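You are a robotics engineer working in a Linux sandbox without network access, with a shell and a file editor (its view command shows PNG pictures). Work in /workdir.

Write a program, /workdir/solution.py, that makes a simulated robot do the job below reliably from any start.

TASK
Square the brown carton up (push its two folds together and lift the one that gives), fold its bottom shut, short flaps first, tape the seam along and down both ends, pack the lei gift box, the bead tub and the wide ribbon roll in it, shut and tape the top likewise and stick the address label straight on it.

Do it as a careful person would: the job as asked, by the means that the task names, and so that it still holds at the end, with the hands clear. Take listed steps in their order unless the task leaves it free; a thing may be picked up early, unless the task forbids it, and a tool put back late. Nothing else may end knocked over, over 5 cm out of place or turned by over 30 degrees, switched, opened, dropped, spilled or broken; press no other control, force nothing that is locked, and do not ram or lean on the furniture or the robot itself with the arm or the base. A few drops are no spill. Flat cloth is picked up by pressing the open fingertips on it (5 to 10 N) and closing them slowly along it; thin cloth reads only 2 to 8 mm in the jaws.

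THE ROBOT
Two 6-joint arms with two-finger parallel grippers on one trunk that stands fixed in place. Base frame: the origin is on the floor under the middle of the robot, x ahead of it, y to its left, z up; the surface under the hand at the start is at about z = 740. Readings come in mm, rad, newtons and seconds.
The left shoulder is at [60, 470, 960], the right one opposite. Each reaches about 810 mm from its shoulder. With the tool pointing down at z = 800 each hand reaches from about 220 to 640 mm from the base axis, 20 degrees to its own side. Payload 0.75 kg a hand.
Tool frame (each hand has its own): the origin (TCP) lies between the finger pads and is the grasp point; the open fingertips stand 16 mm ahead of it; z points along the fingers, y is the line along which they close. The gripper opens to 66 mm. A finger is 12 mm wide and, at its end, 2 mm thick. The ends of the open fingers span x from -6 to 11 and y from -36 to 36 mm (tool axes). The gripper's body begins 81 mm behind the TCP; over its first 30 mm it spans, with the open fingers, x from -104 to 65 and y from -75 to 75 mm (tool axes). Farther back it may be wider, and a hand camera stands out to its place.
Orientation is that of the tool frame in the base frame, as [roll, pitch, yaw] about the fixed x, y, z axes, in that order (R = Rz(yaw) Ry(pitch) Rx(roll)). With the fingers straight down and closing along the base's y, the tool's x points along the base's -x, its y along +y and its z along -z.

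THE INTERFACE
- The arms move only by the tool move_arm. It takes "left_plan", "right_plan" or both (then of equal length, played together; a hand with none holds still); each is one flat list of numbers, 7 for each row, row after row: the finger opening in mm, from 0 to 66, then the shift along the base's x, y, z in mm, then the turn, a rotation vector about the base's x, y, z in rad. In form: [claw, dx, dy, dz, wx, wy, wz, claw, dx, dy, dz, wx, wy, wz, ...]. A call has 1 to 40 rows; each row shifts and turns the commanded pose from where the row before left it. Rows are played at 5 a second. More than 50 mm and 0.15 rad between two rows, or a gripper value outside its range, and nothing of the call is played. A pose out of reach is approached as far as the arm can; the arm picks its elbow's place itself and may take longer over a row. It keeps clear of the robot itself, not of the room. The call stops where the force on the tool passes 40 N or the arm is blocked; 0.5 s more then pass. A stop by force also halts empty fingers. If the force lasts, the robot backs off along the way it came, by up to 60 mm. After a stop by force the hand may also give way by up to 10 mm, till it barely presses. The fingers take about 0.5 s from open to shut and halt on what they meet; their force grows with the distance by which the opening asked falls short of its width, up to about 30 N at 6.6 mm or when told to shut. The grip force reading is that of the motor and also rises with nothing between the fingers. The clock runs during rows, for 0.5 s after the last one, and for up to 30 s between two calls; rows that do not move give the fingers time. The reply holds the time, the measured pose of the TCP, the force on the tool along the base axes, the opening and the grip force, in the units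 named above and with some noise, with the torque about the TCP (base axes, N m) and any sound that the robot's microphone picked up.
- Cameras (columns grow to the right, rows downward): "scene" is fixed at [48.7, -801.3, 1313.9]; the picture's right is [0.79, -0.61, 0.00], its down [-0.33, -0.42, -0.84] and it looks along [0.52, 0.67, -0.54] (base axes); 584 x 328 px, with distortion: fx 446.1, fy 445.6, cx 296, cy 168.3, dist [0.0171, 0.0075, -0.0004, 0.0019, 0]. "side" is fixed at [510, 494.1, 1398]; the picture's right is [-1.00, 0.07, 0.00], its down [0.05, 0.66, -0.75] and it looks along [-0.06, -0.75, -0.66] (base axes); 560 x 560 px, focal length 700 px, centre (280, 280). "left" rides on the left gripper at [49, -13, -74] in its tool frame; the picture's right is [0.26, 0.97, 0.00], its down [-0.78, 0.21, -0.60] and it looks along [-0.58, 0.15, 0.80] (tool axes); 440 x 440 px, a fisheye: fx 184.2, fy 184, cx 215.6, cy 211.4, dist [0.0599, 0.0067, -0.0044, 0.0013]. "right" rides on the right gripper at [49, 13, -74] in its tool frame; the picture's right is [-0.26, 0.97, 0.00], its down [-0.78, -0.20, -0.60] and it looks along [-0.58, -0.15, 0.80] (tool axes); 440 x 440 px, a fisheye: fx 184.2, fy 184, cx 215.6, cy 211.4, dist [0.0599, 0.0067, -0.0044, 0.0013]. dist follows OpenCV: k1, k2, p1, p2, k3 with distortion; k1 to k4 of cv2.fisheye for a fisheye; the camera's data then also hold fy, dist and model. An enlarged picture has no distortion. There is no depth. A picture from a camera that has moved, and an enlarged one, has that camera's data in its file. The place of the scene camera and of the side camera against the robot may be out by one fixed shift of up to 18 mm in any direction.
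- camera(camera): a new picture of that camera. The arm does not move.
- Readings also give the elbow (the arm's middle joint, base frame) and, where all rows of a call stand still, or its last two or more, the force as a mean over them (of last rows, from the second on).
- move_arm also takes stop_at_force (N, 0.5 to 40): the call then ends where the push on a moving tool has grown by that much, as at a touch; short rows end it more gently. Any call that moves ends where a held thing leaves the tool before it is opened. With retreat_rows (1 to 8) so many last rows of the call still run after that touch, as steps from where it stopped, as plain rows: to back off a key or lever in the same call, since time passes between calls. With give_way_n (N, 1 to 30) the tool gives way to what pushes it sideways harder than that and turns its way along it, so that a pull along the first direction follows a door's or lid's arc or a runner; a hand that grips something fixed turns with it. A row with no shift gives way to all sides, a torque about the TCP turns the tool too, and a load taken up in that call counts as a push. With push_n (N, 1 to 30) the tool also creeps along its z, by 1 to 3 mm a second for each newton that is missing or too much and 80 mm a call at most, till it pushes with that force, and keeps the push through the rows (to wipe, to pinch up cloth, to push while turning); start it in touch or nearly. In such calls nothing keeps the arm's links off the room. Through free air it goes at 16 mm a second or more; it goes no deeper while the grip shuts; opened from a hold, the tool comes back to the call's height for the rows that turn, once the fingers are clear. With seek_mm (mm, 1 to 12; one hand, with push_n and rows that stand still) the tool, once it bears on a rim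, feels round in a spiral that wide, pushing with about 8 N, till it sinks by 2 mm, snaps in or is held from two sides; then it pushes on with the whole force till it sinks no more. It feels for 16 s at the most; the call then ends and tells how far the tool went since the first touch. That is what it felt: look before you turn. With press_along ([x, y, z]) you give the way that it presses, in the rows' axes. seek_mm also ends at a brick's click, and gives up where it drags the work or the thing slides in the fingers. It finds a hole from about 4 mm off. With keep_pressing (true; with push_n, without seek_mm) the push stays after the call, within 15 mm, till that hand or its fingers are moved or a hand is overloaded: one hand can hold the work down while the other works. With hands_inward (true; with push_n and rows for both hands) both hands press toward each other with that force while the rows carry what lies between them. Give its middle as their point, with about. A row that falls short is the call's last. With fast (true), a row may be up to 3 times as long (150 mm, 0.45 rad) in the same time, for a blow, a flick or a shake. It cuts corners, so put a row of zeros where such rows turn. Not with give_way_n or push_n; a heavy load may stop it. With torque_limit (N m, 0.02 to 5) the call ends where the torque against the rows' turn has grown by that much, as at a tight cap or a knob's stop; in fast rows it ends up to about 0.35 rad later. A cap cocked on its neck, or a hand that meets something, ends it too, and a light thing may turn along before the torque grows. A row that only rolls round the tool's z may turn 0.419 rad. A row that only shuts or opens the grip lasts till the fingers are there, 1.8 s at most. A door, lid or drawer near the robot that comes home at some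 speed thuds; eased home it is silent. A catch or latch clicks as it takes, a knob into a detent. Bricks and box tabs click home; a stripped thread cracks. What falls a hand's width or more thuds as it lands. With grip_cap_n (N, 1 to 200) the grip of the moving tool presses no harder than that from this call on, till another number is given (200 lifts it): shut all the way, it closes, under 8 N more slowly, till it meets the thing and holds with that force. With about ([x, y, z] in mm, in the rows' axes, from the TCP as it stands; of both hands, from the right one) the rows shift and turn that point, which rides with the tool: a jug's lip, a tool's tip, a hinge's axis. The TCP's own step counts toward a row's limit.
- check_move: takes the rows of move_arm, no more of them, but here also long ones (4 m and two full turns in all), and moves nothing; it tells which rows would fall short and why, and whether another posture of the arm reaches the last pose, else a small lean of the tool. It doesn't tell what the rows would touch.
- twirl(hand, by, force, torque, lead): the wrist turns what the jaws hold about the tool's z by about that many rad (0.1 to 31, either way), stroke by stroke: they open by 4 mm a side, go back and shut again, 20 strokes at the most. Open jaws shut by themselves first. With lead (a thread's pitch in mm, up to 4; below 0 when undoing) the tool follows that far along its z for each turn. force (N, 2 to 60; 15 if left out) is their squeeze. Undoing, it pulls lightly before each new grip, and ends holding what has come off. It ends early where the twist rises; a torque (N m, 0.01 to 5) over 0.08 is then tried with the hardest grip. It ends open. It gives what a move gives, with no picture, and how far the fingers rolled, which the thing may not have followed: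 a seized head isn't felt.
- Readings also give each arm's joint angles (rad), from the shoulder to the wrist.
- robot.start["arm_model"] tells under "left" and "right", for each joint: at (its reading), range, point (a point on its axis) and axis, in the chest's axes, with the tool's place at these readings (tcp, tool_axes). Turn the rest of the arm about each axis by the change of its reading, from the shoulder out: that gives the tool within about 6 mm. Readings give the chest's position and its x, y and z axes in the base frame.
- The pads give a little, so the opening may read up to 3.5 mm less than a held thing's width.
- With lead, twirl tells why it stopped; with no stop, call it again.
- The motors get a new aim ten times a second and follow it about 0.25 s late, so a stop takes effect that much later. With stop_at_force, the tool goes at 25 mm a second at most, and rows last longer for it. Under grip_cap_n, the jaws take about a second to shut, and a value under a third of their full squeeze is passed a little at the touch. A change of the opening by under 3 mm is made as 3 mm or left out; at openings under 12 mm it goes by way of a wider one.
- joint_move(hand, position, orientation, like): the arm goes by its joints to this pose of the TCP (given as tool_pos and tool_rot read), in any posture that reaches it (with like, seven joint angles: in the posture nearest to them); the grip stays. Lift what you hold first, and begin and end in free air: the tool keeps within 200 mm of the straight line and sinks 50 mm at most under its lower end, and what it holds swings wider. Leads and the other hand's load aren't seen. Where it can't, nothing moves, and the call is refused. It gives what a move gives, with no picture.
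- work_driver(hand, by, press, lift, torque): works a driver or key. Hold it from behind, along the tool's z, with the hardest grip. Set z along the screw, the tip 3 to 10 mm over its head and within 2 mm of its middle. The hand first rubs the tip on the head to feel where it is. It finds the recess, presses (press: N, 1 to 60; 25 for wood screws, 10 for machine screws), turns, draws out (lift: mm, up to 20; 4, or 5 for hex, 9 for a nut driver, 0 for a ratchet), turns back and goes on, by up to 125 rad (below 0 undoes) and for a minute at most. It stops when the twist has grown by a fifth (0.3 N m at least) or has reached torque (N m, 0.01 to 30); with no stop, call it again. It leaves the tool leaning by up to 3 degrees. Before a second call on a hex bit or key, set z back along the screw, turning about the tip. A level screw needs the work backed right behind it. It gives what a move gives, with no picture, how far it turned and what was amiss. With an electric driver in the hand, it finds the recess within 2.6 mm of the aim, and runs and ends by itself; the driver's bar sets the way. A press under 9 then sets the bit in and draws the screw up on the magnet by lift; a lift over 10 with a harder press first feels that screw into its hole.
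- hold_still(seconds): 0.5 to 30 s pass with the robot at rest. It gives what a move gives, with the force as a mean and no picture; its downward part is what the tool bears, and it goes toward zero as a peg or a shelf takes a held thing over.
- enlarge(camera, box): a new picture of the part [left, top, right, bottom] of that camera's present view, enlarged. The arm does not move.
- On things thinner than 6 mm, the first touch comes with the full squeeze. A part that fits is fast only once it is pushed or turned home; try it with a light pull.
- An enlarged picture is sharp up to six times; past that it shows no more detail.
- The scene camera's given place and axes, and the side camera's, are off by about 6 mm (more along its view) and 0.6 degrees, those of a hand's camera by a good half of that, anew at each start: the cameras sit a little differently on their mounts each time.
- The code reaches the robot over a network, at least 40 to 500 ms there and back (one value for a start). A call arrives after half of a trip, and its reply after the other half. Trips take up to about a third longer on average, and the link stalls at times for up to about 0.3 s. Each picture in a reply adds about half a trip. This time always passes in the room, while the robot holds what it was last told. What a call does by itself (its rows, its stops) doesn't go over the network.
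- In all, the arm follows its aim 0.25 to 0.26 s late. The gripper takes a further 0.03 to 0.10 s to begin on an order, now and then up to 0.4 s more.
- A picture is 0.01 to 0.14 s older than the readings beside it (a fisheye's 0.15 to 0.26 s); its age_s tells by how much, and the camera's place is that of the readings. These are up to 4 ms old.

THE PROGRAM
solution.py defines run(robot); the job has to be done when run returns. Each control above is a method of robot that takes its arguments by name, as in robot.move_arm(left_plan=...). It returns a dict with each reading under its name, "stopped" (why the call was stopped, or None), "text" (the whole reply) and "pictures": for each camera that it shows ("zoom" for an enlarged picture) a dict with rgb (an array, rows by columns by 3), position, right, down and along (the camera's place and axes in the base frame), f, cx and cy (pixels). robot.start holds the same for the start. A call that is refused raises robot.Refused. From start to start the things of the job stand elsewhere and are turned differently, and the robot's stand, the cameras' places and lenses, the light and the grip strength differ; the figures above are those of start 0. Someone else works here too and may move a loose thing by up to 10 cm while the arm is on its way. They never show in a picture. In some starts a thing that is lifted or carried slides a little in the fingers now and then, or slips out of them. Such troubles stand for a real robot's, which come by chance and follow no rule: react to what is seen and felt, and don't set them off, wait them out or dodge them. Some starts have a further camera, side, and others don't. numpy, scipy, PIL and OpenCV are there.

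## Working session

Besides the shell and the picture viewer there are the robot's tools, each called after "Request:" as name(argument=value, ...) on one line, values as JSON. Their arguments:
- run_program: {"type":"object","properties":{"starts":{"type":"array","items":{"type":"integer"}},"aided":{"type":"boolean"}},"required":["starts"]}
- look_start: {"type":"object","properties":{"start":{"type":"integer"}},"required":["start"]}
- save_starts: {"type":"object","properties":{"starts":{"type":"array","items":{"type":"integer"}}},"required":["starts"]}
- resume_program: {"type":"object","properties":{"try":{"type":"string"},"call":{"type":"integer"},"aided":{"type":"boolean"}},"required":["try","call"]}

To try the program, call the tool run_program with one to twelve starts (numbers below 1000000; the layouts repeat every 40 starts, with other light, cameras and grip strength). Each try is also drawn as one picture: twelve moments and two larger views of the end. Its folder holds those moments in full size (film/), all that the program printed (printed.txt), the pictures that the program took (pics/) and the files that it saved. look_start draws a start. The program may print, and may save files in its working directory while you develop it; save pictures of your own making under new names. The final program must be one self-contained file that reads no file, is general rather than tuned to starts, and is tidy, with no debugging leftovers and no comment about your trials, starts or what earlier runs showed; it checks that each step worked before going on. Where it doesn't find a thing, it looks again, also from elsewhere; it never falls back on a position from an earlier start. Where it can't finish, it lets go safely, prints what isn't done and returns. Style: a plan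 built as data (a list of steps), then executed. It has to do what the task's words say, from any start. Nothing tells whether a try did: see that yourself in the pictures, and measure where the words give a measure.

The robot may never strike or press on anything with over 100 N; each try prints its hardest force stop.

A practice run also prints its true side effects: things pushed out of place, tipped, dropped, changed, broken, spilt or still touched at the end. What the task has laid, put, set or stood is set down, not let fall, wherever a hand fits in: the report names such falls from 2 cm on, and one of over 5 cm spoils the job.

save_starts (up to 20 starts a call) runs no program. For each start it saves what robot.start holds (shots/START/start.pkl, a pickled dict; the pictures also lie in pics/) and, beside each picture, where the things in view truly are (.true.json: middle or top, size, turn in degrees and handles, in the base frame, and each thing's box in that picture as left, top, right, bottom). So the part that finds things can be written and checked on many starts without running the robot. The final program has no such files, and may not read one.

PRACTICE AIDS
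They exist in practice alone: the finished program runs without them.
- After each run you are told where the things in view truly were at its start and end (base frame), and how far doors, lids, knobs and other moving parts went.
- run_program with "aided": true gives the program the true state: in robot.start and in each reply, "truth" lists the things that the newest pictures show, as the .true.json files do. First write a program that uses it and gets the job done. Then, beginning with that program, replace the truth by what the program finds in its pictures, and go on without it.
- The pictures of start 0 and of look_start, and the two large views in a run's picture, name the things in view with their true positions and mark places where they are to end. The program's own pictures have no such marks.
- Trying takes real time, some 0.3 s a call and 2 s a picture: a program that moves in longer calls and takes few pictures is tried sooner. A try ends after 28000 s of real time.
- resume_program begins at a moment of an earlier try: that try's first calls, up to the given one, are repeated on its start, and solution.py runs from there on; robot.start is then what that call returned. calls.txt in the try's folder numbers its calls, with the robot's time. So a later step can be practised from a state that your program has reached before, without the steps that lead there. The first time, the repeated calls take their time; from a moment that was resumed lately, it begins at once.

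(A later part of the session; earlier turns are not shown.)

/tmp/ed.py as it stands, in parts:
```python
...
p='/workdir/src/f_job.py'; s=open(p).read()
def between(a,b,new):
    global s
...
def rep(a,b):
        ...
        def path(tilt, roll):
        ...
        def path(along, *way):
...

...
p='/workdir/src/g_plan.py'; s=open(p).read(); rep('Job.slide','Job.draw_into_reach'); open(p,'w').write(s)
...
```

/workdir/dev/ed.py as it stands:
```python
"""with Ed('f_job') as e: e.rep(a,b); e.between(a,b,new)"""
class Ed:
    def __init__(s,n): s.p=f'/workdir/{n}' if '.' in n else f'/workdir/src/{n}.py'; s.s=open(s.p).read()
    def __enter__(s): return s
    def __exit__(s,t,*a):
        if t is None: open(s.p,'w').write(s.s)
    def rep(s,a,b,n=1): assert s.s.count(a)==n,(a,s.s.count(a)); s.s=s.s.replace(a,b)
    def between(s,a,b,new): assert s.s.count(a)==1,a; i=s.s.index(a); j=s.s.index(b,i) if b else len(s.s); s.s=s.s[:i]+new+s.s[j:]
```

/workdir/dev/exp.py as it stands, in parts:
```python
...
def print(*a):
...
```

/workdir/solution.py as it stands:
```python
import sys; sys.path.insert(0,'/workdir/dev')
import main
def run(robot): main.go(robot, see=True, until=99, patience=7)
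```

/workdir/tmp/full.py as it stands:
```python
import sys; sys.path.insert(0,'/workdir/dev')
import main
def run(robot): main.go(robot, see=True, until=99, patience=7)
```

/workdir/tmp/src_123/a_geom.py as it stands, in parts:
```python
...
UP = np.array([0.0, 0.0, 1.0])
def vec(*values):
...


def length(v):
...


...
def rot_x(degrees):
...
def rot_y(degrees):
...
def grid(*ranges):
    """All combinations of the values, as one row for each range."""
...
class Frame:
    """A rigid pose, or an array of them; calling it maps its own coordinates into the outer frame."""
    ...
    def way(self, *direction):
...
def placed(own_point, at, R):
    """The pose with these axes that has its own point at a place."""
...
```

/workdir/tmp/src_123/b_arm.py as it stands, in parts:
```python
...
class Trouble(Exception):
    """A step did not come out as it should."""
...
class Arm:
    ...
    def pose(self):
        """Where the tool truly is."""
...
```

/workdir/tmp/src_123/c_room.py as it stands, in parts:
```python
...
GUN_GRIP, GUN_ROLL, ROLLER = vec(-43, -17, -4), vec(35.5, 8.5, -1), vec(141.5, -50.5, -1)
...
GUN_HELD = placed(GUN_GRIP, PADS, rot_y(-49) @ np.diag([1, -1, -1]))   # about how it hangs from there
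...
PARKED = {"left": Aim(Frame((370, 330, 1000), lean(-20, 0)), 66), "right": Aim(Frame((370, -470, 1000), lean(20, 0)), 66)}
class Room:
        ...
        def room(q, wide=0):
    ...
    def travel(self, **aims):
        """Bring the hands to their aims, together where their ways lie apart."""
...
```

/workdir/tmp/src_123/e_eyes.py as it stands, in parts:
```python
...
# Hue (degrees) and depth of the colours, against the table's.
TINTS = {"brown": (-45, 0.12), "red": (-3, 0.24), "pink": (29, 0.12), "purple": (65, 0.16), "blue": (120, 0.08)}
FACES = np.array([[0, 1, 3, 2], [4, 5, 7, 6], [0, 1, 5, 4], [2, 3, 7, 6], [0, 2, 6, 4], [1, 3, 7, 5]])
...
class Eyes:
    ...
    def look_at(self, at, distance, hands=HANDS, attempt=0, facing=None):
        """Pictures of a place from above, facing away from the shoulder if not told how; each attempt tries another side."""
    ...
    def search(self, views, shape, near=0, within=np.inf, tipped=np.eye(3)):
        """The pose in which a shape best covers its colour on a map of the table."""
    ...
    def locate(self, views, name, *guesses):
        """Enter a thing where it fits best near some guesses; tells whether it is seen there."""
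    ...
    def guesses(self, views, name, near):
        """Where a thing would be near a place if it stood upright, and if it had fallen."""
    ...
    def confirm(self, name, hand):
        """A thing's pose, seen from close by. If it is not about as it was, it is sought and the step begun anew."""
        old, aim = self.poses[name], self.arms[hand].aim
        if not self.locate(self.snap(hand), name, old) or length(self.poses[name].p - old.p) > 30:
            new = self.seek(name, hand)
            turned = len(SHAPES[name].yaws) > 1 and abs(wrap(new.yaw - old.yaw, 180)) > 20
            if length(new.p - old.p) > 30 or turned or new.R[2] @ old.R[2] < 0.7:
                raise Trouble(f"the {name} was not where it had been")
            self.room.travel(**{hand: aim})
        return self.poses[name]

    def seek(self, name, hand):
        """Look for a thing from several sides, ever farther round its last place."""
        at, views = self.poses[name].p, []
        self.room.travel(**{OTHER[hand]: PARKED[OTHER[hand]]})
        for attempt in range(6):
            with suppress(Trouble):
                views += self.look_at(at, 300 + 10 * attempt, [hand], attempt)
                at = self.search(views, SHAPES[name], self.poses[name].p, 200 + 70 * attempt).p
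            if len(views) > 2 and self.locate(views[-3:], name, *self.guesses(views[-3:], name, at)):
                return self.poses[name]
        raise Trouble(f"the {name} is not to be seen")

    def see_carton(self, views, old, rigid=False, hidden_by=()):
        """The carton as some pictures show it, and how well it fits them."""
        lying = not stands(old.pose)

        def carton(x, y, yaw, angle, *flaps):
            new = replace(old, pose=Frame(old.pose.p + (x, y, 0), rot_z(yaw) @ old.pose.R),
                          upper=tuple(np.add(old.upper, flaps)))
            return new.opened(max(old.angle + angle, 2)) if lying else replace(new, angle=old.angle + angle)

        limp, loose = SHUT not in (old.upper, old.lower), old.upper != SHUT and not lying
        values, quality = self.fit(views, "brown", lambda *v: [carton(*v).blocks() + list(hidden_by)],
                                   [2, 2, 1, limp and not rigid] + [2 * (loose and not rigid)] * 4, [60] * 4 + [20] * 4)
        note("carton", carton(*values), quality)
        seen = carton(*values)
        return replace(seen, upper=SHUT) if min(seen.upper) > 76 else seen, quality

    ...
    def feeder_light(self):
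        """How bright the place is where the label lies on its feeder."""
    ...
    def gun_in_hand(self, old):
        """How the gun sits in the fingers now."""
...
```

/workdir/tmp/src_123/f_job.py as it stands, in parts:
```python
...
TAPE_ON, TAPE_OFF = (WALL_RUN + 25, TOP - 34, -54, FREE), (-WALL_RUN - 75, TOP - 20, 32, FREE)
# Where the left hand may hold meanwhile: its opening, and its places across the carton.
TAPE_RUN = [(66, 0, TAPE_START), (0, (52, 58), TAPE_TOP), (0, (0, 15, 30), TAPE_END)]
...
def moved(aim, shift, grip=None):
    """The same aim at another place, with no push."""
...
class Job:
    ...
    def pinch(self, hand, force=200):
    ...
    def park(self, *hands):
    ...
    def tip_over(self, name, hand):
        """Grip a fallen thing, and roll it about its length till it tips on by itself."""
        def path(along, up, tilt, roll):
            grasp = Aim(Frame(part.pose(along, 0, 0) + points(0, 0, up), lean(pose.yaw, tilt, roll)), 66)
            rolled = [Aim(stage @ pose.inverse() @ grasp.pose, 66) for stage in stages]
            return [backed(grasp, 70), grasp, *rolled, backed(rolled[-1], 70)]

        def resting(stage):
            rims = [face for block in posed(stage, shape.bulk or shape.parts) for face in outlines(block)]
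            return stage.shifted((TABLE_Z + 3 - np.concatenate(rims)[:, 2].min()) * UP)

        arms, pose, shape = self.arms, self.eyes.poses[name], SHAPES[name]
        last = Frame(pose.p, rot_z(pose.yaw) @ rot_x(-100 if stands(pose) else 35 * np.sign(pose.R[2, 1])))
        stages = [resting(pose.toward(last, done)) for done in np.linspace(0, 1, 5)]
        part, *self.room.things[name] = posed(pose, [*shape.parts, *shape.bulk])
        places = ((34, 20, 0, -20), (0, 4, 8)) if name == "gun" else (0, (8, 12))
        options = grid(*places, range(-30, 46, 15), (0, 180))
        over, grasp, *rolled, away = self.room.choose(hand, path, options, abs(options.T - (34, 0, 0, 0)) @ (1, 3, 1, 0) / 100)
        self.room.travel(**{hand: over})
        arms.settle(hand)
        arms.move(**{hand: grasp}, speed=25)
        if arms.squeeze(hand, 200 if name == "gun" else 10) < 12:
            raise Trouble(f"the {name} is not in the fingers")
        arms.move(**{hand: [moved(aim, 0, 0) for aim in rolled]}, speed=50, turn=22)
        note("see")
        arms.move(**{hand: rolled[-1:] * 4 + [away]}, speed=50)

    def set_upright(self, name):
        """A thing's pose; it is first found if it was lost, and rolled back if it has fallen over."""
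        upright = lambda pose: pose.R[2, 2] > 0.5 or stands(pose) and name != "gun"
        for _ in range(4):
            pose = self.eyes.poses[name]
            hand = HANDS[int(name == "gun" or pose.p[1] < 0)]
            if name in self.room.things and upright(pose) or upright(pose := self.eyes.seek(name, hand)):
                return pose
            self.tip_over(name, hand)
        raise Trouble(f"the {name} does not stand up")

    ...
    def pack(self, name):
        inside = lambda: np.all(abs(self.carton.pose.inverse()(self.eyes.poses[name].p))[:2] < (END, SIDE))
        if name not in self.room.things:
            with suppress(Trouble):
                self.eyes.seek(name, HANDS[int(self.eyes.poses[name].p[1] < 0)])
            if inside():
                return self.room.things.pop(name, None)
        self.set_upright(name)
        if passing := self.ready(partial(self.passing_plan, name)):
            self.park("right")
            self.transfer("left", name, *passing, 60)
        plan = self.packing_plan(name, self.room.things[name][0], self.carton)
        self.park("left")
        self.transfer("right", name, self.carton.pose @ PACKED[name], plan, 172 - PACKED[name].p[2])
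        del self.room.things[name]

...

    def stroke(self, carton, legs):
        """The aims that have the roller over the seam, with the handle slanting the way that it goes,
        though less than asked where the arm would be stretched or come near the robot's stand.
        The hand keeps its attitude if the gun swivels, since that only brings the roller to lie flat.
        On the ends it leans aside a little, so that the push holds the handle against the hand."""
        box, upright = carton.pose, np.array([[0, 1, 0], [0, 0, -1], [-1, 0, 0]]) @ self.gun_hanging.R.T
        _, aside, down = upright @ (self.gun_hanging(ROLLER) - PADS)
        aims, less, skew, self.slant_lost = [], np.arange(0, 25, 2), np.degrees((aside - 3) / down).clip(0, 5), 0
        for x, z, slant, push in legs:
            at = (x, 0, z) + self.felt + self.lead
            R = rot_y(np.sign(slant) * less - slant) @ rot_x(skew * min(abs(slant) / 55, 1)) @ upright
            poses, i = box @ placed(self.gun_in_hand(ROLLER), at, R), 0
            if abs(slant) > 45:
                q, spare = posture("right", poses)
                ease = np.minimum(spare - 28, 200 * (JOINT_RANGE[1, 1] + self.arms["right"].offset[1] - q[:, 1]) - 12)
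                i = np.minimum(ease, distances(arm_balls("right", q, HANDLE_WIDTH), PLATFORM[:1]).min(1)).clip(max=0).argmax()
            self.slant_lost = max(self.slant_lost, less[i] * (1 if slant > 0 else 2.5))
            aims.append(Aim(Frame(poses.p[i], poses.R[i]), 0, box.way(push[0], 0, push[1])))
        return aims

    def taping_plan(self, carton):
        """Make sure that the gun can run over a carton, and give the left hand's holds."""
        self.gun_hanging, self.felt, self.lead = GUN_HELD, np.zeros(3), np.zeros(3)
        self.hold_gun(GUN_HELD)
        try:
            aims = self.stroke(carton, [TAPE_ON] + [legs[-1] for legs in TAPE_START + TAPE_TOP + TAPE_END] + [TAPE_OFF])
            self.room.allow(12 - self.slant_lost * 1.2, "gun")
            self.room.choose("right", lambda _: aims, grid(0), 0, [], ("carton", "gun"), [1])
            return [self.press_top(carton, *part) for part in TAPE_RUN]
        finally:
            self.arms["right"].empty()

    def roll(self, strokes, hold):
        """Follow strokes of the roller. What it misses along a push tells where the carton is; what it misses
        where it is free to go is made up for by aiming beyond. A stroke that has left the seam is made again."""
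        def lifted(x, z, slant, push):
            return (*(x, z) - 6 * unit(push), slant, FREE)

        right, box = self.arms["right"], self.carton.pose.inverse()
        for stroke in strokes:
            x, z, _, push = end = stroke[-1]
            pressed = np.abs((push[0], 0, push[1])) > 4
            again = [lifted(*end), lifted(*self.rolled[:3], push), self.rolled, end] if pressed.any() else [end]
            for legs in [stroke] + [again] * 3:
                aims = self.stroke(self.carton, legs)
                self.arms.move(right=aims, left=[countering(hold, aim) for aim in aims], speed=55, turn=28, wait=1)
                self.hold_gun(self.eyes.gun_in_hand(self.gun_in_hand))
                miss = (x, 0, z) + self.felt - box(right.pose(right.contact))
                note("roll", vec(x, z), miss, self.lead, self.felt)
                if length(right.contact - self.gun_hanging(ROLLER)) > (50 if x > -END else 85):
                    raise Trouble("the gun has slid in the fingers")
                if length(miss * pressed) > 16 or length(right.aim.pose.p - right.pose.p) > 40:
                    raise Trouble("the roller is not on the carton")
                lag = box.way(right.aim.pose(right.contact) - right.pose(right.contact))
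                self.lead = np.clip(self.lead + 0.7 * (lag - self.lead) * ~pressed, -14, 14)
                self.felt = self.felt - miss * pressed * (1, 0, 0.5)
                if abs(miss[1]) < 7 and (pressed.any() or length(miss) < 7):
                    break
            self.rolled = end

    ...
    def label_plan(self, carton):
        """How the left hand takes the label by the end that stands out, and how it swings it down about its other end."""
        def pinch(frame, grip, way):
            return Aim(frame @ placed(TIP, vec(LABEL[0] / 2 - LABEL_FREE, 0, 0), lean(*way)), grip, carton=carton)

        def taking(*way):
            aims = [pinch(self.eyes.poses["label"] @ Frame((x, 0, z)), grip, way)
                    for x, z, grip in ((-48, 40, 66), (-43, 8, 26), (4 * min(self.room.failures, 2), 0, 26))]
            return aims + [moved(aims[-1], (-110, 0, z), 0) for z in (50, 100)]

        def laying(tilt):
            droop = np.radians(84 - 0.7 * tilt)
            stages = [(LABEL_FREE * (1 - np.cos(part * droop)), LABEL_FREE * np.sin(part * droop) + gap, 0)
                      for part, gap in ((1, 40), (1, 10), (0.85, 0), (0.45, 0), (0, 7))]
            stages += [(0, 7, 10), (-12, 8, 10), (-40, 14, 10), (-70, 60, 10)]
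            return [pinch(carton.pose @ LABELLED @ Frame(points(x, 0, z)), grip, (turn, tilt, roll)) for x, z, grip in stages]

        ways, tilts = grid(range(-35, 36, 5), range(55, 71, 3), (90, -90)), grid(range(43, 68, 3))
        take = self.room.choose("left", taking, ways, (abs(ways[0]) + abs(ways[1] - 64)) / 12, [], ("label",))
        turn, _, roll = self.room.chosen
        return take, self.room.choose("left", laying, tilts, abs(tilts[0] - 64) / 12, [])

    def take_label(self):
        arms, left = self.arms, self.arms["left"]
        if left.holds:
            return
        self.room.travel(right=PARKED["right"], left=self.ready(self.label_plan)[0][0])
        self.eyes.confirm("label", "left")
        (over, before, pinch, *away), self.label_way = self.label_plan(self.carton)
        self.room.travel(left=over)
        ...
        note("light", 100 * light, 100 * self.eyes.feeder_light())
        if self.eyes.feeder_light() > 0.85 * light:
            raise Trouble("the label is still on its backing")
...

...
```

```bash
cd /workdir && PYTHONPATH=dev python3 - <<'E'
from ed import *
with Ed('e_eyes') as e:
    e.rep('"brown": (-45, 0.12)','"brown": (-45, 0.145)')
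    e.rep('new = self.seek(name, hand)','new = self.seek(name)')
    e.rep('            self.room.travel(**{hand: aim})\n','            self.room.travel(**{hand: aim, OTHER[hand]: PARKED[OTHER[hand]]})\n')
    e.between('    def seek(self, name, hand):','    def see_carton(','''    def seek(self, name):
        """Look for a thing from several sides, ever farther round its last place; the hand on its side of the carton begins."""
        last = self.poses[name].p
        for hand in HANDS if last[1] > self.room.carton.pose.p[1] + 40 else HANDS[::-1]:
            at, views = last, []
            self.room.travel(**{OTHER[hand]: PARKED[OTHER[hand]]})
            for attempt in range(6):
                with suppress(Trouble):
                    views += self.look_at(at, 300 + 10 * attempt, [hand], attempt)
                    at = self.search(views, SHAPES[name], last, 200 + 70 * attempt).p
                if len(views) > 2 and self.locate(views[-3:], name, *self.guesses(views[-3:], name, at)):
                    return self.poses[name]
        raise Trouble(f"the {name} is not to be seen")

''')
with Ed('f_job') as e:
    e.rep('''            pose = self.eyes.poses[name]
            hand = HANDS[int(name == "gun" or pose.p[1] < 0)]
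            if name in self.room.things and upright(pose) or upright(pose := self.eyes.seek(name, hand)):
                return pose
            self.tip_over(name, hand)
''','''            pose = self.eyes.poses[name]
            if name in self.room.things and upright(pose) or upright(pose := self.eyes.seek(name)):
                return pose
            self.tip_over(name, HANDS[int(name == "gun" or pose.p[1] < 0)])
''')
    e.rep('''        options = grid(*places, range(-30, 46, 15), (0, 180))
''','''        options = grid(*places, range(-30, 46, 15), (0, 180))
        self.park(OTHER[hand])
''')
    e.rep('self.eyes.seek(name, HANDS[int(self.eyes.poses[name].p[1] < 0)])','self.eyes.seek(name)')
    e.between('    def stroke(self, carton, legs):','            if abs(slant) > 45:','''    def stroke(self, carton, legs, before=TAPE_ON):
        """The aims that have the roller over the seam, with the handle slanting the way that it goes,
        though less than asked where the arm would be stretched or come near the robot's stand.
        The hand keeps its attitude if the gun swivels aside. Once the roller grips the card,
        the hand also returns to its own line, which swivels the gun back."""
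        hanging, roller, box = self.gun_hanging, self.gun_in_hand(ROLLER), carton.pose
        upright = rot_y(-90) @ rot_x(90).T.T @ rot_y(np.degrees(np.arctan2(hanging.R[2, 0], hanging.R[0, 0])))
        swivel = upright[1] * (upright[1] @ (roller - hanging(ROLLER)))
        aims, less, self.slant_lost = [], np.arange(0, 25, 2), 0
        for (x, z, slant, push), (*_, earlier) in zip(legs, [before] + legs):
            at, rolling = (x, 0, z) + self.felt + self.lead, length(vec(push, earlier)).min() > 4
            poses, i = box @ placed(roller - rolling * swivel, at, rot_y(np.sign(slant) * less - slant) @ upright), 0
''')
    e.rep('''        upright = rot_y(-90) @ rot_x(90).T.T @ rot_y(''','''        upright = np.array([[0, -1, 0], [0, 0, 1], [-1, 0, 0]]) @ rot_y(''')
    e.rep('GUN_HELD, np.zeros(3), np.zeros(3)','GUN_HELD, TRACK, np.zeros(3)\n        self.rolled = TAPE_ON')
    e.rep('aims = self.stroke(self.carton, legs)','aims = self.stroke(self.carton, legs, self.rolled)')
    e.rep('''# Where the left hand may hold meanwhile''','''TRACK = vec(0, 7, 0)   # the gun hangs so far short of where its colour shows it
# Where the left hand may hold meanwhile''')
    e.between('        def taking(*way):','        def laying(tilt):','''        def taking(*way):
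            stages = (-48, 40, 66), (-43, 8, 26), (4 * min(self.room.failures, 2), 0, 26), (-15, 2, 0), (-110, 50, 0)
            *aims, off = (pinch(self.eyes.poses["label"] @ Frame((x, 0, z)), grip, way) for x, z, grip in stages)
            return aims + [off, moved(off, off.pose.way(-55, 0, 0) + 60 * UP)]

''')
    e.rep('''        """How the left hand takes the label by the end that stands out, and how it swings it down about its other end."""''','''        """How the left hand draws the label off by the end that stands out, and takes it aside to uncover the feeder;
        and how it swings it down about its other end."""''')
    e.rep('self.eyes.feeder_light() > 0.85 * light','self.eyes.feeder_light() > 0.8 * light')
E
cat src/a_geom.py | sed -n 1,60p; python3 - <<'E'
import sys; sys.path.insert(0,'/workdir/src')
from g_plan import *
h=GUN_HELD
old=np.array([[0, 1, 0], [0, 0, -1], [-1, 0, 0]]) @ h.R.T
new=np.array([[0, -1, 0], [0, 0, 1], [-1, 0, 0]]) @ rot_y(np.degrees(np.arctan2(h.R[2, 0], h.R[0, 0])))
print(old.round(2),new.round(2),vec((1,2),(3,4)))
E
```

```text
import numpy as np
from scipy.spatial.transform import Rotation

# ---------------------------------------------------------------- geometry

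UP = np.array([0.0, 0.0, 1.0])


def vec(*values):
    return np.array(values, float)


def length(v):
    return np.linalg.norm(v, axis=-1)


def unit(v):
    return np.asarray(v, float) / length(v)[..., None]


def points(x, y, z):
    return np.stack(np.broadcast_arrays(x, y, z), -1).astype(float)


def rot(rotvec):
    return Rotation.from_rotvec(rotvec).as_matrix()


def rotvec(matrix):
    return Rotation.from_matrix(matrix).as_rotvec()


def axis_turn(degrees, i, j):
    angle = np.radians(degrees)
    R = np.zeros(np.shape(angle) + (3, 3)) + np.eye(3)
    R[..., i, i] = R[..., j, j] = np.cos(angle)
    R[..., j, i], R[..., i, j] = np.sin(angle), -np.sin(angle)
    return R


def rot_x(degrees):
    return axis_turn(degrees, 1, 2)


def rot_y(degrees):
    return axis_turn(degrees, 2, 0)


def rot_z(degrees):
    return axis_turn(degrees, 0, 1)


def lean(heading, tilt, roll=0):
    """Tool axes for fingers that lean from straight down toward a heading (degrees)."""
    return rot_z(heading) @ rot_y(180 - tilt) @ rot_z(roll)


def aimed(along, closing):
    """Tool axes for fingers that point along one direction and close about along another."""
    z = unit(along)
[[ 0.   -1.    0.  ]
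 [-0.75  0.    0.66]
 [-0.66  0.   -0.75]] [[ 0.   -1.    0.  ]
 [-0.75  0.    0.66]
 [-0.66  0.   -0.75]] [[1. 2.]
 [3. 4.]]
```

```bash
cd /workdir && cat dry.sh && time ./dry.sh 0 4 10 11 13 39 2>&1 | tail -40 | cut -c1-220
```

```text
#!/bin/bash
python3 dev/dry.py "$@" | sed 's/pin -*0.0 -2.0 5 5.0 3.0; //;s/bend [^;]*; //g;s/roll [^;]*; //g;s/spot bring ([^)]*,0) [^;]*; //g' | if [ -z "$TIGHT" ]; then sed 's/tight [^;]*; //g'; else cat; fi | cut -c1-2500
Still running in the background as job /tmp/bash_jobs.1000/4a3156feb6d6 (pid 5735).
```

```bash
cd /workdir; cat /tmp/bash_jobs.1000/4a3156feb6d6/rc /tmp/bash_jobs.1000/4a3156feb6d6/stdout /tmp/bash_jobs.1000/4a3156feb6d6/stderr 2>&1 | cut -c1-600; ps aux | grep dry | head -3
```

```text
0
#!/bin/bash
python3 dev/dry.py "$@" | sed 's/pin -*0.0 -2.0 5 5.0 3.0; //;s/bend [^;]*; //g;s/roll [^;]*; //g;s/spot bring ([^)]*,0) [^;]*; //g' | if [ -z "$TIGHT" ]; then sed 's/tight [^;]*; //g'; else cat; fi | cut -c1-2500
#### 0
[1] width 0; [2] spot bring (445,-270,-106,1) s0.0 0s; [3] spot bring (400,-200,-90,1) s3.4 3s; spot carry (350,-170,-56) s1.6 10s; [4] lag 0.0 0.0; lag 0.0 0.0; [5] spot bring (340,-170,-44,1) s2.6 63s; [6] lag 0.0; [7]
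#### 4
[1] width 0; [2] spot bring (460,-220,-86,1) s8.3 7s; [3] spot carry (350,-170,-59) s1.4 14s; [4] lag 0.0 0.0; lag 0.0 0.0; [5] spot bring (340,-170,-44,1) s2.6 67s; [6] lag 0.0; [7] width 0; cam (322,-85,169) (106,30,0,
#### 10
[1] width 0; [2] spot bring (425,-220,-102,1) s9.3 15s; [3] spot bring (420,-175,-90,1) s1.1 2s; spot carry (350,-160,-59) s1.3 11s; [4] lag 0.0 0.0; lag 0.0 0.0; [5] spot bring (340,-170,-44,1) s2.6 66s; [6] lag 0.0; [7
#### 11
[1] width 0; [2] spot bring (455,-270,-105,1) s0.0 1s; [3] spot bring (460,-275,-80,1) s2.6 2s; spot carry (340,-210,-59) s2.4 13s; [4] lag 0.0 0.0; lag 0.0 0.0; [5] spot bring (350,-200,-50,1) s2.6 44s; [6] lag 0.0; [7]
#### 13
[1] width 0; [2] spot bring (455,-250,-67,1) s0.0 1s; spot bring (420,-280,-110,1) s7.8 11s; [3] spot bring (440,-225,-90,1) s2.1 2s; spot carry (370,-140,-62) s1.5 8s; [4] lag 0.0 0.0; lag 0.0 0.0; [5] spot bring (380,-
#### 39
[1] width 0; [2] spot bring (430,-280,-102,1) s6.4 18s; [3] spot bring (400,-275,-70,1) s2.4 5s; spot carry (340,-170,-59) s1.5 14s; [4] lag 0.0 0.0; lag 0.0 0.0; [5] spot bring (340,-170,-44,1) s2.6 49s; [6] lag 0.0; [7

real	9m53.023s
user	17m53.234s
sys	0m1.073s
agent     5774  0.0  0.0   4320  2628 ?        S    17:40   0:00 grep dry
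```

```bash
cd /workdir && tail -25 dev/dry.py; ls -t tmp | head; ls -t /tmp/*.txt 2>/dev/null | head
```

```text
_loc=Eyes.locate; Eyes.locate=lambda s,v,*a:_loc(s,v,*a) if v else True
Eyes.confirm=lambda s,n,h:s.poses[n]
Eyes.gun_in_hand=lambda s,o:o
Eyes.feeder_light=lambda s:0.5+0.5*(s.arms['left'].aim.grip>0)
_sq=Arms.squeeze
def sq(s,h,f=200):
    _sq(s,h,f); L=sys._getframe(1).f_locals; return L['item'].size[1] if 'item' in L else 3 if sys._getframe(1).f_code.co_name=='pinch' else HANDLE_WIDTH
Arms.squeeze=sq
_pin=Job.pin_plan
def pin(s,c):
    p,*r=_pin(s,c); return (lambda a,u,f=0,down=0:p(a,u+3*(down==4),f,down),*r)
Job.pin_plan=pin
_order=Arm.order
def order(s,aim):
    q=s.q; o=_order(s,aim); bad=(s.motors<JOINT_RANGE[:,0])|(s.motors>JOINT_RANGE[:,1])
    if (abs(q-s.q).max()>0.5 or bad.any()) and G.__dict__.get('w')!=G.rb.n and sys._getframe(1).f_code.co_name!='swing': G.w=G.rb.n; log('   BAD',s.hand,I(np.degrees(q)),I(np.degrees(s.q)),[f'{f.name}:{f.lineno}' for f in traceback.extract_stack()[-4:-2]])
    return o
Arm.order=order
def one(s):
    d=f'/tmp/dry{s}'; os.makedirs(d,exist_ok=True); os.chdir(d); open('log.txt','w'); G.job=None; j,r=layout(s); G.rb=None; j.eyes.put('leaflet',j.eyes.poses['leaflet'])
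    g_plan.print=lambda *a:0
    go(Mock(r),job=j,first=1,until=int(os.environ.get('UNTIL',99)),patience=0)
    return f'#### {s}\n'+''.join(l.split(' ',1)[-1].strip()+'; ' if '==' not in l else '['+l.split()[2]+'] ' for l in open('log.txt'))
if __name__=='__main__':
    for o in mp.Pool(2).imap(one,sys.argv[1:]): print(o)
dep0.135.npy
dep0.145.npy
dep0.12.npy
dep0.16.npy
t34.py
raw.py
t33.py
t32.py
t31.py
t30.py
```

```bash
cd /workdir && for s in 0 4 10 11 13 39; do echo "## $s: $(grep -c . /tmp/dry$s/log.txt) $(grep 'TROUBLE\|BAD\|END\|CRASH\|GAVE' /tmp/dry$s/log.txt | tr '\n' ' ' | cut -c1-300)"; grep "tight label\|tight press_top" /tmp/dry$s/log.txt | tail -3; done
```

```text
## 0: 112 380 END t1484 17:28 
346    tight label_plan left (64) -1 (85,-2,19,3)
347    tight label_plan left (64) -1 (85,-2,19,3)
## 4: 104 364 END t1420 17:27 
## 10: 109 379 END t1478 17:31 
## 11: 117 340 END t1373 17:30 
## 13: 108 400 END t1517 17:33 
## 39: 109 385 END t1499 17:34 
```

```bash
cd /workdir && cp -r src tmp/src_124 && cp tmp/full.py solution.py && rm -rf runs/11[0-9]_start*/pics runs/12[01]_start*/pics
```

```text
(no output)
```

Request:
run_program(starts=[36,37,38,39,48,60,70,62,59,56,52,53], aided=true)

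```text
start 36: the program ran to its end; ended at 1833 s after 878 calls; force stops 0; side effects: none; picture: runs/124_start36/film.png
truly, at the start (base frame, mm): brown carton middle [450.0, -159.0, 742.0], turned -124.0 degrees; lei gift box middle [356.0, 203.0, 763.0], turned 109.0 degrees; brown carton inside top [413.0, -134.0, 818.0], turned -124.0 degrees; bead tub middle [440.0, 184.0, 767.0], turned 107.0 degrees; wide ribbon roll middle [416.0, 263.0, 764.0], turned 97.0 degrees; address label middle [577.0, 149.0, 815.0], turned -101.0 degrees; order tray middle [394.0, 215.0, 746.0], turned 107.0 degrees; brown carton back bottom flap middle [292.0, -233.0, 751.0], turned to 0.0 degrees (shut 90.0, open 0.0); brown carton front bottom flap middle [376.0, -109.0, 742.0], turned to 0.0 degrees (shut 90.0, open 0.0); brown carton left bottom flap middle [399.0, -82.0, 748.0], turned to 0.0 degrees (shut 90.0, open 0.0); brown carton right bottom flap middle [275.0, -264.0, 744.0], turned to -0.0 degrees (shut 90.0, open 0.0); brown carton back wall middle [365.0, -283.0, 751.0], turned to 178.0 degrees (shut 90.0, open 0.0); brown carton left wall middle [470.0, -130.0, 748.0], turned to 2.0 degrees (shut 90.0, open 0.0); brown carton right wall middle [345.0, -312.0, 744.0], turned to 2.0 degrees (shut 90.0, open 0.0); label feeder middle [603.0, 144.0, 777.0], turned -101.0 degrees; brown carton back top flap middle [439.0, -333.0, 751.0], turned to 0.0 degrees (shut 90.0, open 0.0)
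truly, at the end (base frame, mm): brown carton middle [419.0, -125.0, 792.0], turned -53.0 degrees; lei gift box middle [361.0, -172.0, 762.0], turned 38.0 degrees; brown carton inside top [358.0, -171.0, 748.0], turned -53.0 degrees; bead tub middle [334.0, -191.0, 804.0], turned -66.0 degrees; wide ribbon roll middle [386.0, -153.0, 801.0], turned -90.0 degrees; address label middle [390.0, -155.0, 845.0], turned -142.0 degrees; red tape gun middle [427.0, -491.0, 769.0], turned -9.0 degrees; order tray middle [394.0, 215.0, 746.0], turned 107.0 degrees; brown carton right top flap middle [403.0, -232.0, 837.0], turned to 93.6 degrees (shut 90.0, open 0.0); brown carton right wall middle [426.0, -262.0, 792.0], turned to 88.3 degrees (shut 90.0, open 0.0); brown carton back top flap middle [329.0, -198.0, 843.0], turned to 90.4 degrees (shut 90.0, open 0.0); brown carton back wall middle [299.0, -221.0, 792.0], turned to 91.7 degrees (shut 90.0, open 0.0); brown carton front top flap middle [388.0, -148.0, 843.0], turned to 90.4 degrees (shut 90.0, open 0.0); label feeder middle [603.0, 144.0, 777.0], turned -101.0 degrees; brown carton back bottom flap middle [329.0, -198.0, 742.0], turned to 90.0 degrees (shut 90.0, open 0.0); brown carton left top flap middle [315.0, -114.0, 837.0], turned to 93.3 degrees (shut 90.0, open 0.0)
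truly, parts that move: brown carton back bottom flap turns from 90 (shut) to 0 (open) degrees: 0 at the start, -11 to 90.4 on the way, 90 at the end; brown carton front bottom flap turns from 90 (shut) to 0 (open) degrees: 0 at the start, -4.4 to 90.4 on the way, 90 at the end; brown carton left bottom flap turns from 90 (shut) to 0 (open) degrees: 0 at the start, -0.2 to 155 on the way, 89.7 at the end; brown carton right bottom flap turns from 90 (shut) to 0 (open) degrees: -0 at the start, -0 to 154.9 on the way, 89.7 at the end; brown carton back wall turns from 90 (shut) to 0 (open) degrees: 178 at the start, 50.5 to 178 on the way, 91.7 at the end; brown carton left wall turns from 90 (shut) to 0 (open) degrees: 2 at the start, 2 to 129.5 on the way, 88.3 at the end; brown carton right wall turns from 90 (shut) to 0 (open) degrees: 2 at the start, 2 to 129.5 on the way, 88.3 at the end; brown carton back top flap turns from 90 (shut) to 0 (open) degrees: 0 at the start, -18.9 to 90.5 on the way, 90.4 at the end

start 37: the program ran to its end; ended at 2084 s after 920 calls; force stops 0; side effects: none; picture: runs/124_start37/film.png
truly, at the start (base frame, mm): brown carton middle [450.0, -117.0, 742.0], turned -90.0 degrees; lei gift box middle [335.0, 249.0, 763.0], turned 91.0 degrees; brown carton inside top [406.0, -117.0, 818.0], turned -90.0 degrees; bead tub middle [410.0, 205.0, 767.0], turned 89.0 degrees; wide ribbon roll middle [411.0, 287.0, 764.0], turned 79.0 degrees; address label middle [535.0, 173.0, 815.0], turned -70.0 degrees; brown carton left bottom flap middle [365.0, -82.0, 748.0], turned to 0.0 degrees (shut 90.0, open 0.0); brown carton front bottom flap middle [361.0, -117.0, 742.0], turned to 0.0 degrees (shut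 90.0, open 0.0); brown carton left wall middle [450.0, -81.0, 748.0], turned to 2.0 degrees (shut 90.0, open 0.0); order tray middle [375.0, 248.0, 746.0], turned 89.0 degrees; brown carton back bottom flap middle [362.0, -267.0, 751.0], turned to 0.0 degrees (shut 90.0, open 0.0); brown carton left top flap middle [535.0, -81.0, 748.0], turned to 0.0 degrees (shut 90.0, open 0.0); label feeder middle [559.0, 182.0, 777.0], turned -70.0 degrees; brown carton front top flap middle [539.0, -116.0, 742.0], turned to 0.0 degrees (shut 90.0, open 0.0); brown carton back wall middle [451.0, -266.0, 751.0], turned to 178.0 degrees (shut 90.0, open 0.0); brown carton right bottom flap middle [366.0, -302.0, 744.0], turned to -0.0 degrees (shut 90.0, open 0.0)
truly, at the end (base frame, mm): brown carton middle [406.0, -119.0, 792.0], turned -52.0 degrees; lei gift box middle [342.0, -158.0, 764.0], turned 38.0 degrees; brown carton inside top [346.0, -167.0, 748.0], turned -52.0 degrees; bead tub middle [366.0, -218.0, 770.0], turned -139.0 degrees; wide ribbon roll middle [374.0, -164.0, 802.0], turned -52.0 degrees; address label middle [375.0, -151.0, 845.0], turned -141.0 degrees; red tape gun middle [434.0, -464.0, 769.0], turned 0.0 degrees; order tray middle [375.0, 248.0, 746.0], turned 89.0 degrees; brown carton right top flap middle [392.0, -228.0, 839.0], turned to 90.0 degrees (shut 90.0, open 0.0); brown carton right wall middle [417.0, -257.0, 792.0], turned to 87.4 degrees (shut 90.0, open 0.0); brown carton back top flap middle [319.0, -196.0, 843.0], turned to 90.2 degrees (shut 90.0, open 0.0); label feeder middle [559.0, 182.0, 777.0], turned -70.0 degrees; brown carton back wall middle [290.0, -219.0, 792.0], turned to 92.6 degrees (shut 90.0, open 0.0);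 brown carton front top flap middle [376.0, -143.0, 843.0], turned to 90.3 degrees (shut 90.0, open 0.0); brown carton back bottom flap middle [319.0, -196.0, 742.0], turned to 90.0 degrees (shut 90.0, open 0.0); brown carton left top flap middle [303.0, -110.0, 839.0], turned to 90.0 degrees (shut 90.0, open 0.0)
truly, parts that move: brown carton left bottom flap turns from 90 (shut) to 0 (open) degrees: 0 at the start, 0 to 148.7 on the way, 89.7 at the end; brown carton front bottom flap turns from 90 (shut) to 0 (open) degrees: 0 at the start, -2.5 to 90.3 on the way, 90 at the end; brown carton left wall turns from 90 (shut) to 0 (open) degrees: 2 at the start, 2 to 129.4 on the way, 87.4 at the end; brown carton back bottom flap turns from 90 (shut) to 0 (open) degrees: 0 at the start, -6 to 90.4 on the way, 90 at the end; brown carton left top flap turns from 90 (shut) to 0 (open) degrees: 0 at the start, 0 to 149.8 on the way, 90 at the end; brown carton front top flap turns from 90 (shut) to 0 (open) degrees: 0 at the start, -87.8 to 90.3 on the way, 90.3 at the end; brown carton back wall turns from 90 (shut) to 0 (open) degrees: 178 at the start, 50.6 to 178 on the way, 92.6 at the end; brown carton right bottom flap turns from 90 (shut) to 0 (open) degrees: -0 at the start, -1.7 to 153.7 on the way, 89.7 at the end

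start 38: the program ran to its end; ended at 1993 s after 908 calls; force stops 2, the hardest at 44 N; side effects: none; picture: runs/124_start38/film.png
truly, at the start (base frame, mm): brown carton middle [445.0, -133.0, 742.0], turned -71.0 degrees; lei gift box middle [411.0, 204.0, 763.0], turned -93.0 degrees; brown carton inside top [403.0, -147.0, 818.0], turned -71.0 degrees; bead tub middle [340.0, 252.0, 767.0], turned -95.0 degrees; wide ribbon roll middle [333.0, 171.0, 764.0], turned -105.0 degrees; address label middle [546.0, 133.0, 815.0], turned -70.0 degrees; order tray middle [371.0, 207.0, 746.0], turned -95.0 degrees; brown carton left bottom flap middle [353.0, -127.0, 748.0], turned to 0.0 degrees (shut 90.0, open 0.0); brown carton front bottom flap middle [361.0, -162.0, 742.0], turned to 0.0 degrees (shut 90.0, open 0.0); brown carton left wall middle [434.0, -99.0, 748.0], turned to 2.0 degrees (shut 90.0, open 0.0); label feeder middle [571.0, 142.0, 777.0], turned -70.0 degrees; brown carton back bottom flap middle [410.0, -303.0, 751.0], turned to 0.0 degrees (shut 90.0, open 0.0); brown carton back wall middle [494.0, -274.0, 751.0], turned to 178.0 degrees (shut 90.0, open 0.0); brown carton left top flap middle [514.0, -72.0, 748.0], turned to 0.0 degrees (shut 90.0, open 0.0); brown carton front top flap middle [529.0, -104.0, 742.0], turned to 0.0 degrees (shut 90.0, open 0.0); brown carton right bottom flap middle [425.0, -335.0, 744.0], turned to -0.0 degrees (shut 90.0, open 0.0)
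truly, at the end (base frame, mm): brown carton middle [419.0, -128.0, 792.0], turned -54.0 degrees; lei gift box middle [365.0, -174.0, 762.0], turned -145.0 degrees; brown carton inside top [357.0, -173.0, 748.0], turned -54.0 degrees; bead tub middle [338.0, -193.0, 804.0], turned 77.0 degrees; wide ribbon roll middle [392.0, -146.0, 801.0], turned 107.0 degrees; address label middle [379.0, -150.0, 845.0], turned -144.0 degrees; red tape gun middle [426.0, -538.0, 769.0], turned -2.0 degrees; order tray middle [371.0, 207.0, 746.0], turned -95.0 degrees; brown carton right top flap middle [400.0, -235.0, 838.0], turned to 91.7 degrees (shut 90.0, open 0.0); brown carton right wall middle [423.0, -265.0, 792.0], turned to 88.7 degrees (shut 90.0, open 0.0); brown carton back top flap middle [327.0, -198.0, 843.0], turned to 90.4 degrees (shut 90.0, open 0.0); brown carton back wall middle [296.0, -221.0, 792.0], turned to 91.3 degrees (shut 90.0, open 0.0); brown carton right bottom flap middle [400.0, -235.0, 745.0], turned to 89.8 degrees (shut 90.0, open 0.0); label feeder middle [571.0, 142.0, 777.0], turned -70.0 degrees; brown carton front top flap middle [388.0, -151.0, 843.0], turned to 90.4 degrees (shut 90.0, open 0.0); brown carton back bottom flap middle [327.0, -198.0, 742.0], turned to 90.0 degrees (shut 90.0, open 0.0)
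truly, parts that move: brown carton left bottom flap turns from 90 (shut) to 0 (open) degrees: 0 at the start, -0.1 to 152.7 on the way, 89.7 at the end; brown carton front bottom flap turns from 90 (shut) to 0 (open) degrees: 0 at the start, -4.6 to 90.4 on the way, 90 at the end; brown carton left wall turns from 90 (shut) to 0 (open) degrees: 2 at the start, 2 to 127.7 on the way, 88.7 at the end; brown carton back bottom flap turns from 90 (shut) to 0 (open) degrees: 0 at the start, -10.5 to 90.5 on the way, 90 at the end; brown carton back wall turns from 90 (shut) to 0 (open) degrees: 178 at the start, 52.3 to 178 on the way, 91.3 at the end; brown carton left top flap turns from 90 (shut) to 0 (open) degrees: 0 at the start, 0 to 156 on the way, 92.1 at the end; brown carton front top flap turns from 90 (shut) to 0 (open) degrees: 0 at the start, -88.3 to 90.4 on the way, 90.4 at the end; brown carton right bottom flap turns from 90 (shut) to 0 (open) degrees: -0 at the start, -0 to 155.3 on the way, 89.8 at the end

start 39: the program ran to its end; ended at 880 s after 363 calls; force stops 0; side effects: none; picture: runs/124_start39/film.png
truly, at the start (base frame, mm): brown carton middle [430.0, -216.0, 742.0], turned -105.0 degrees; lei gift box middle [301.0, 95.0, 763.0], turned 81.0 degrees; brown carton inside top [387.0, -204.0, 818.0], turned -105.0 degrees; bead tub middle [366.0, 39.0, 767.0], turned 79.0 degrees; wide ribbon roll middle [382.0, 119.0, 764.0], turned 69.0 degrees; address label middle [489.0, 20.0, 815.0], turned -90.0 degrees; order tray middle [340.0, 87.0, 746.0], turned 79.0 degrees; label feeder middle [515.0, 20.0, 777.0], turned -90.0 degrees; brown carton left bottom flap middle [358.0, -160.0, 748.0], turned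 to 0.0 degrees (shut 90.0, open 0.0); brown carton front bottom flap middle [345.0, -192.0, 742.0], turned to 0.0 degrees (shut 90.0, open 0.0); brown carton left wall middle [439.0, -182.0, 748.0], turned to 2.0 degrees (shut 90.0, open 0.0); brown carton back bottom flap middle [305.0, -337.0, 751.0], turned to 0.0 degrees (shut 90.0, open 0.0); brown carton back wall middle [390.0, -361.0, 751.0], turned to 178.0 degrees (shut 90.0, open 0.0); brown carton right bottom flap middle [299.0, -372.0, 744.0], turned to -0.0 degrees (shut 90.0, open 0.0); brown carton left top flap middle [521.0, -205.0, 748.0], turned to 0.0 degrees (shut 90.0, open 0.0); brown carton front top flap middle [516.0, -240.0, 742.0], turned to 0.0 degrees (shut 90.0, open 0.0)
truly, at the end (base frame, mm): brown carton middle [504.0, -163.0, 742.0], turned -103.0 degrees; lei gift box middle [301.0, 95.0, 763.0], turned 81.0 degrees; brown carton inside top [461.0, -153.0, 818.0], turned -103.0 degrees; bead tub middle [366.0, 39.0, 767.0], turned 79.0 degrees; wide ribbon roll middle [382.0, 119.0, 764.0], turned 69.0 degrees; address label middle [489.0, 22.0, 815.0], turned -91.0 degrees; brown carton right bottom flap middle [406.0, -243.0, 821.0], turned to 35.3 degrees (shut 90.0, open 0.0); brown carton right wall middle [477.0, -282.0, 818.0], turned to 82.2 degrees (shut 90.0, open 0.0); brown carton back bottom flap middle [413.0, -163.0, 896.0], turned to -2.6 degrees (shut 90.0, open 0.0); brown carton front bottom flap middle [417.0, -143.0, 742.0], turned to 0.0 degrees (shut 90.0, open 0.0); brown carton back wall middle [500.0, -182.0, 894.0], turned to 97.8 degrees (shut 90.0, open 0.0); brown carton right top flap middle [560.0, -300.0, 818.0], turned to -0.1 degrees (shut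 90.0, open 0.0); brown carton left bottom flap middle [444.0, -46.0, 818.0], turned to 1.1 degrees (shut 90.0, open 0.0); brown carton back top flap middle [586.0, -202.0, 894.0], turned to 0.5 degrees (shut 90.0, open 0.0); brown carton front top flap middle [591.0, -182.0, 742.0], turned to 0.4 degrees (shut 90.0, open 0.0); brown carton left wall middle [526.0, -64.0, 818.0], turned to 82.2 degrees (shut 90.0, open 0.0)
truly, parts that move: brown carton left bottom flap turns from 90 (shut) to 0 (open) degrees: 0 at the start, -6.7 to 7.8 on the way, 1.1 at the end; brown carton front bottom flap turns from 90 (shut) to 0 (open) degrees: 0 at the start, -2.4 to 0 on the way, 0 at the end; brown carton left wall turns from 90 (shut) to 0 (open) degrees: 2 at the start, 2 to 100.2 on the way, 82.2 at the end; brown carton back bottom flap turns from 90 (shut) to 0 (open) degrees: 0 at the start, -6.7 to 6.5 on the way, -2.6 at the end; brown carton back wall turns from 90 (shut) to 0 (open) degrees: 178 at the start, 79.8 to 178 on the way, 97.8 at the end; brown carton right bottom flap turns from 90 (shut) to 0 (open) degrees: -0 at the start, -0.6 to 56 on the way, 35.3 at the end; brown carton left top flap turns from 90 (shut) to 0 (open) degrees: 0 at the start, 0 to 0 on the way, 0 at the end; brown carton front top flap turns from 90 (shut) to 0 (open) degrees: 0 at the start, 0 to 1.4 on the way, 0.4 at the end

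start 48: the program ran to its end; ended at 1928 s after 961 calls; force stops 0; side effects: none; picture: runs/124_start48/film.png
truly, at the start (base frame, mm): brown carton middle [440.0, -115.0, 742.0], turned -101.0 degrees; lei gift box middle [323.0, 181.0, 763.0], turned 85.0 degrees; brown carton inside top [397.0, -106.0, 818.0], turned -101.0 degrees; bead tub middle [392.0, 131.0, 767.0], turned 83.0 degrees; wide ribbon roll middle [402.0, 212.0, 764.0], turned 73.0 degrees; address label middle [503.0, 145.0, 815.0], turned -89.0 degrees; order tray middle [362.0, 177.0, 746.0], turned 83.0 degrees; label feeder middle [529.0, 146.0, 777.0], turned -89.0 degrees; brown carton left bottom flap middle [364.0, -64.0, 748.0], turned to 0.0 degrees (shut 90.0, open 0.0); brown carton front bottom flap middle [353.0, -98.0, 742.0], turned to 0.0 degrees (shut 90.0, open 0.0); brown carton left wall middle [447.0, -81.0, 748.0], turned to 2.0 degrees (shut 90.0, open 0.0); brown carton back bottom flap middle [324.0, -245.0, 751.0], turned to 0.0 degrees (shut 90.0, open 0.0); brown carton back wall middle [411.0, -262.0, 751.0], turned to 178.0 degrees (shut 90.0, open 0.0); brown carton right bottom flap middle [320.0, -280.0, 744.0], turned to -0.0 degrees (shut 90.0, open 0.0); brown carton left top flap middle [531.0, -98.0, 748.0], turned to 0.0 degrees (shut 90.0, open 0.0); brown carton right wall middle [404.0, -297.0, 744.0], turned to 2.0 degrees (shut 90.0, open 0.0)
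truly, at the end (base frame, mm): brown carton middle [413.0, -131.0, 792.0], turned -54.0 degrees; lei gift box middle [354.0, -180.0, 762.0], turned 37.0 degrees; brown carton inside top [351.0, -177.0, 748.0], turned -54.0 degrees; bead tub middle [327.0, -200.0, 804.0], turned -89.0 degrees; wide ribbon roll middle [378.0, -163.0, 801.0], turned 6.0 degrees; address label middle [376.0, -161.0, 845.0], turned -144.0 degrees; red tape gun middle [452.0, -510.0, 769.0], turned 18.0 degrees; brown carton right top flap middle [396.0, -240.0, 838.0], turned to 92.5 degrees (shut 90.0, open 0.0); brown carton right wall middle [420.0, -269.0, 792.0], turned to 87.5 degrees (shut 90.0, open 0.0); order tray middle [362.0, 177.0, 746.0], turned 83.0 degrees; brown carton back top flap middle [324.0, -205.0, 843.0], turned to 90.3 degrees (shut 90.0, open 0.0); brown carton back wall middle [293.0, -228.0, 792.0], turned to 92.5 degrees (shut 90.0, open 0.0); label feeder middle [529.0, 146.0, 777.0], turned -89.0 degrees; brown carton right bottom flap middle [396.0, -240.0, 746.0], turned to 89.9 degrees (shut 90.0, open 0.0); brown carton front top flap middle [382.0, -154.0, 843.0], turned to 90.3 degrees (shut 90.0, open 0.0); brown carton back bottom flap middle [324.0, -205.0, 742.0], turned to 90.0 degrees (shut 90.0, open 0.0)
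truly, parts that move: brown carton left bottom flap turns from 90 (shut) to 0 (open) degrees: 0 at the start, 0 to 153.1 on the way, 89.7 at the end; brown carton front bottom flap turns from 90 (shut) to 0 (open) degrees: 0 at the start, -6.5 to 90.4 on the way, 90 at the end; brown carton left wall turns from 90 (shut) to 0 (open) degrees: 2 at the start, 2 to 128.1 on the way, 87.5 at the end; brown carton back bottom flap turns from 90 (shut) to 0 (open) degrees: 0 at the start, -12.1 to 90.4 on the way, 90 at the end; brown carton back wall turns from 90 (shut) to 0 (open) degrees: 178 at the start, 51.9 to 178 on the way, 92.5 at the end; brown carton right bottom flap turns from 90 (shut) to 0 (open) degrees: -0 at the start, -0 to 155.2 on the way, 89.9 at the end; brown carton left top flap turns from 90 (shut) to 0 (open) degrees: 0 at the start, 0 to 153.3 on the way, 90.3 at the end; brown carton right wall turns from 90 (shut) to 0 (open) degrees: 2 at the start, 2 to 128.1 on the way, 87.5 at the end

start 60: the program ran to its end; ended at 1411 s after 647 calls; force stops 5, the hardest at 53 N; side effects: order carton front bottom is still touched; picture: runs/124_start60/film.png
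truly, at the start (base frame, mm): brown carton middle [377.0, -53.0, 742.0], turned -80.0 degrees; lei gift box middle [338.0, 321.0, 763.0], turned 10.0 degrees; brown carton inside top [333.0, -61.0, 818.0], turned -80.0 degrees; bead tub middle [307.0, 241.0, 767.0], turned 8.0 degrees; wide ribbon roll middle [388.0, 253.0, 764.0], turned -2.0 degrees; address label middle [502.0, 163.0, 815.0], turned -86.0 degrees; order tray middle [344.0, 282.0, 746.0], turned 8.0 degrees; brown carton left bottom flap middle [287.0, -33.0, 748.0], turned to 0.0 degrees (shut 90.0, open 0.0); label feeder middle [527.0, 165.0, 777.0], turned -86.0 degrees; brown carton front bottom flap middle [289.0, -68.0, 742.0], turned to 0.0 degrees (shut 90.0, open 0.0); brown carton left wall middle [371.0, -18.0, 748.0], turned to 2.0 degrees (shut 90.0, open 0.0); brown carton back bottom flap middle [315.0, -216.0, 751.0], turned to 0.0 degrees (shut 90.0, open 0.0); brown carton left top flap middle [454.0, -4.0, 748.0], turned to 0.0 degrees (shut 90.0, open 0.0); brown carton front top flap middle [464.0, -38.0, 742.0], turned to 0.0 degrees (shut 90.0, open 0.0); brown carton back wall middle [402.0, -201.0, 751.0], turned to 178.0 degrees (shut 90.0, open 0.0); brown carton right bottom flap middle [324.0, -250.0, 744.0], turned to -0.0 degrees (shut 90.0, open 0.0)
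truly, at the end (base frame, mm): brown carton middle [365.0, -149.0, 866.0], turned -88.0 degrees; lei gift box middle [338.0, 321.0, 763.0], turned 10.0 degrees; brown carton inside top [442.0, -146.0, 910.0], turned -88.0 degrees; bead tub middle [307.0, 241.0, 767.0], turned 8.0 degrees; wide ribbon roll middle [388.0, 253.0, 764.0], turned -2.0 degrees; address label middle [502.0, 163.0, 815.0], turned -86.0 degrees; brown carton front bottom flap middle [403.0, -147.0, 916.0], turned to 90.2 degrees (shut 90.0, open 0.0); brown carton right bottom flap middle [445.0, -222.0, 912.0], turned to 90.3 degrees (shut 90.0, open 0.0); brown carton back bottom flap middle [481.0, -149.0, 916.0], turned to 90.2 degrees (shut 90.0, open 0.0); brown carton left bottom flap middle [439.0, -75.0, 912.0], turned to 90.0 degrees (shut 90.0, open 0.0); brown carton right wall middle [445.0, -260.0, 866.0], turned to 88.3 degrees (shut 90.0, open 0.0); brown carton back wall middle [519.0, -148.0, 865.0], turned to 91.7 degrees (shut 90.0, open 0.0); brown carton left wall middle [438.0, -36.0, 866.0], turned to 88.3 degrees (shut 90.0, open 0.0); brown carton front top flap middle [360.0, -149.0, 778.0], turned to -7.4 degrees (shut 90.0, open 0.0); brown carton right top flap middle [445.0, -261.0, 781.0], turned to -0.9 degrees (shut 90.0, open 0.0); brown carton back top flap middle [511.0, -148.0, 777.0], turned to 11.4 degrees (shut 90.0, open 0.0)
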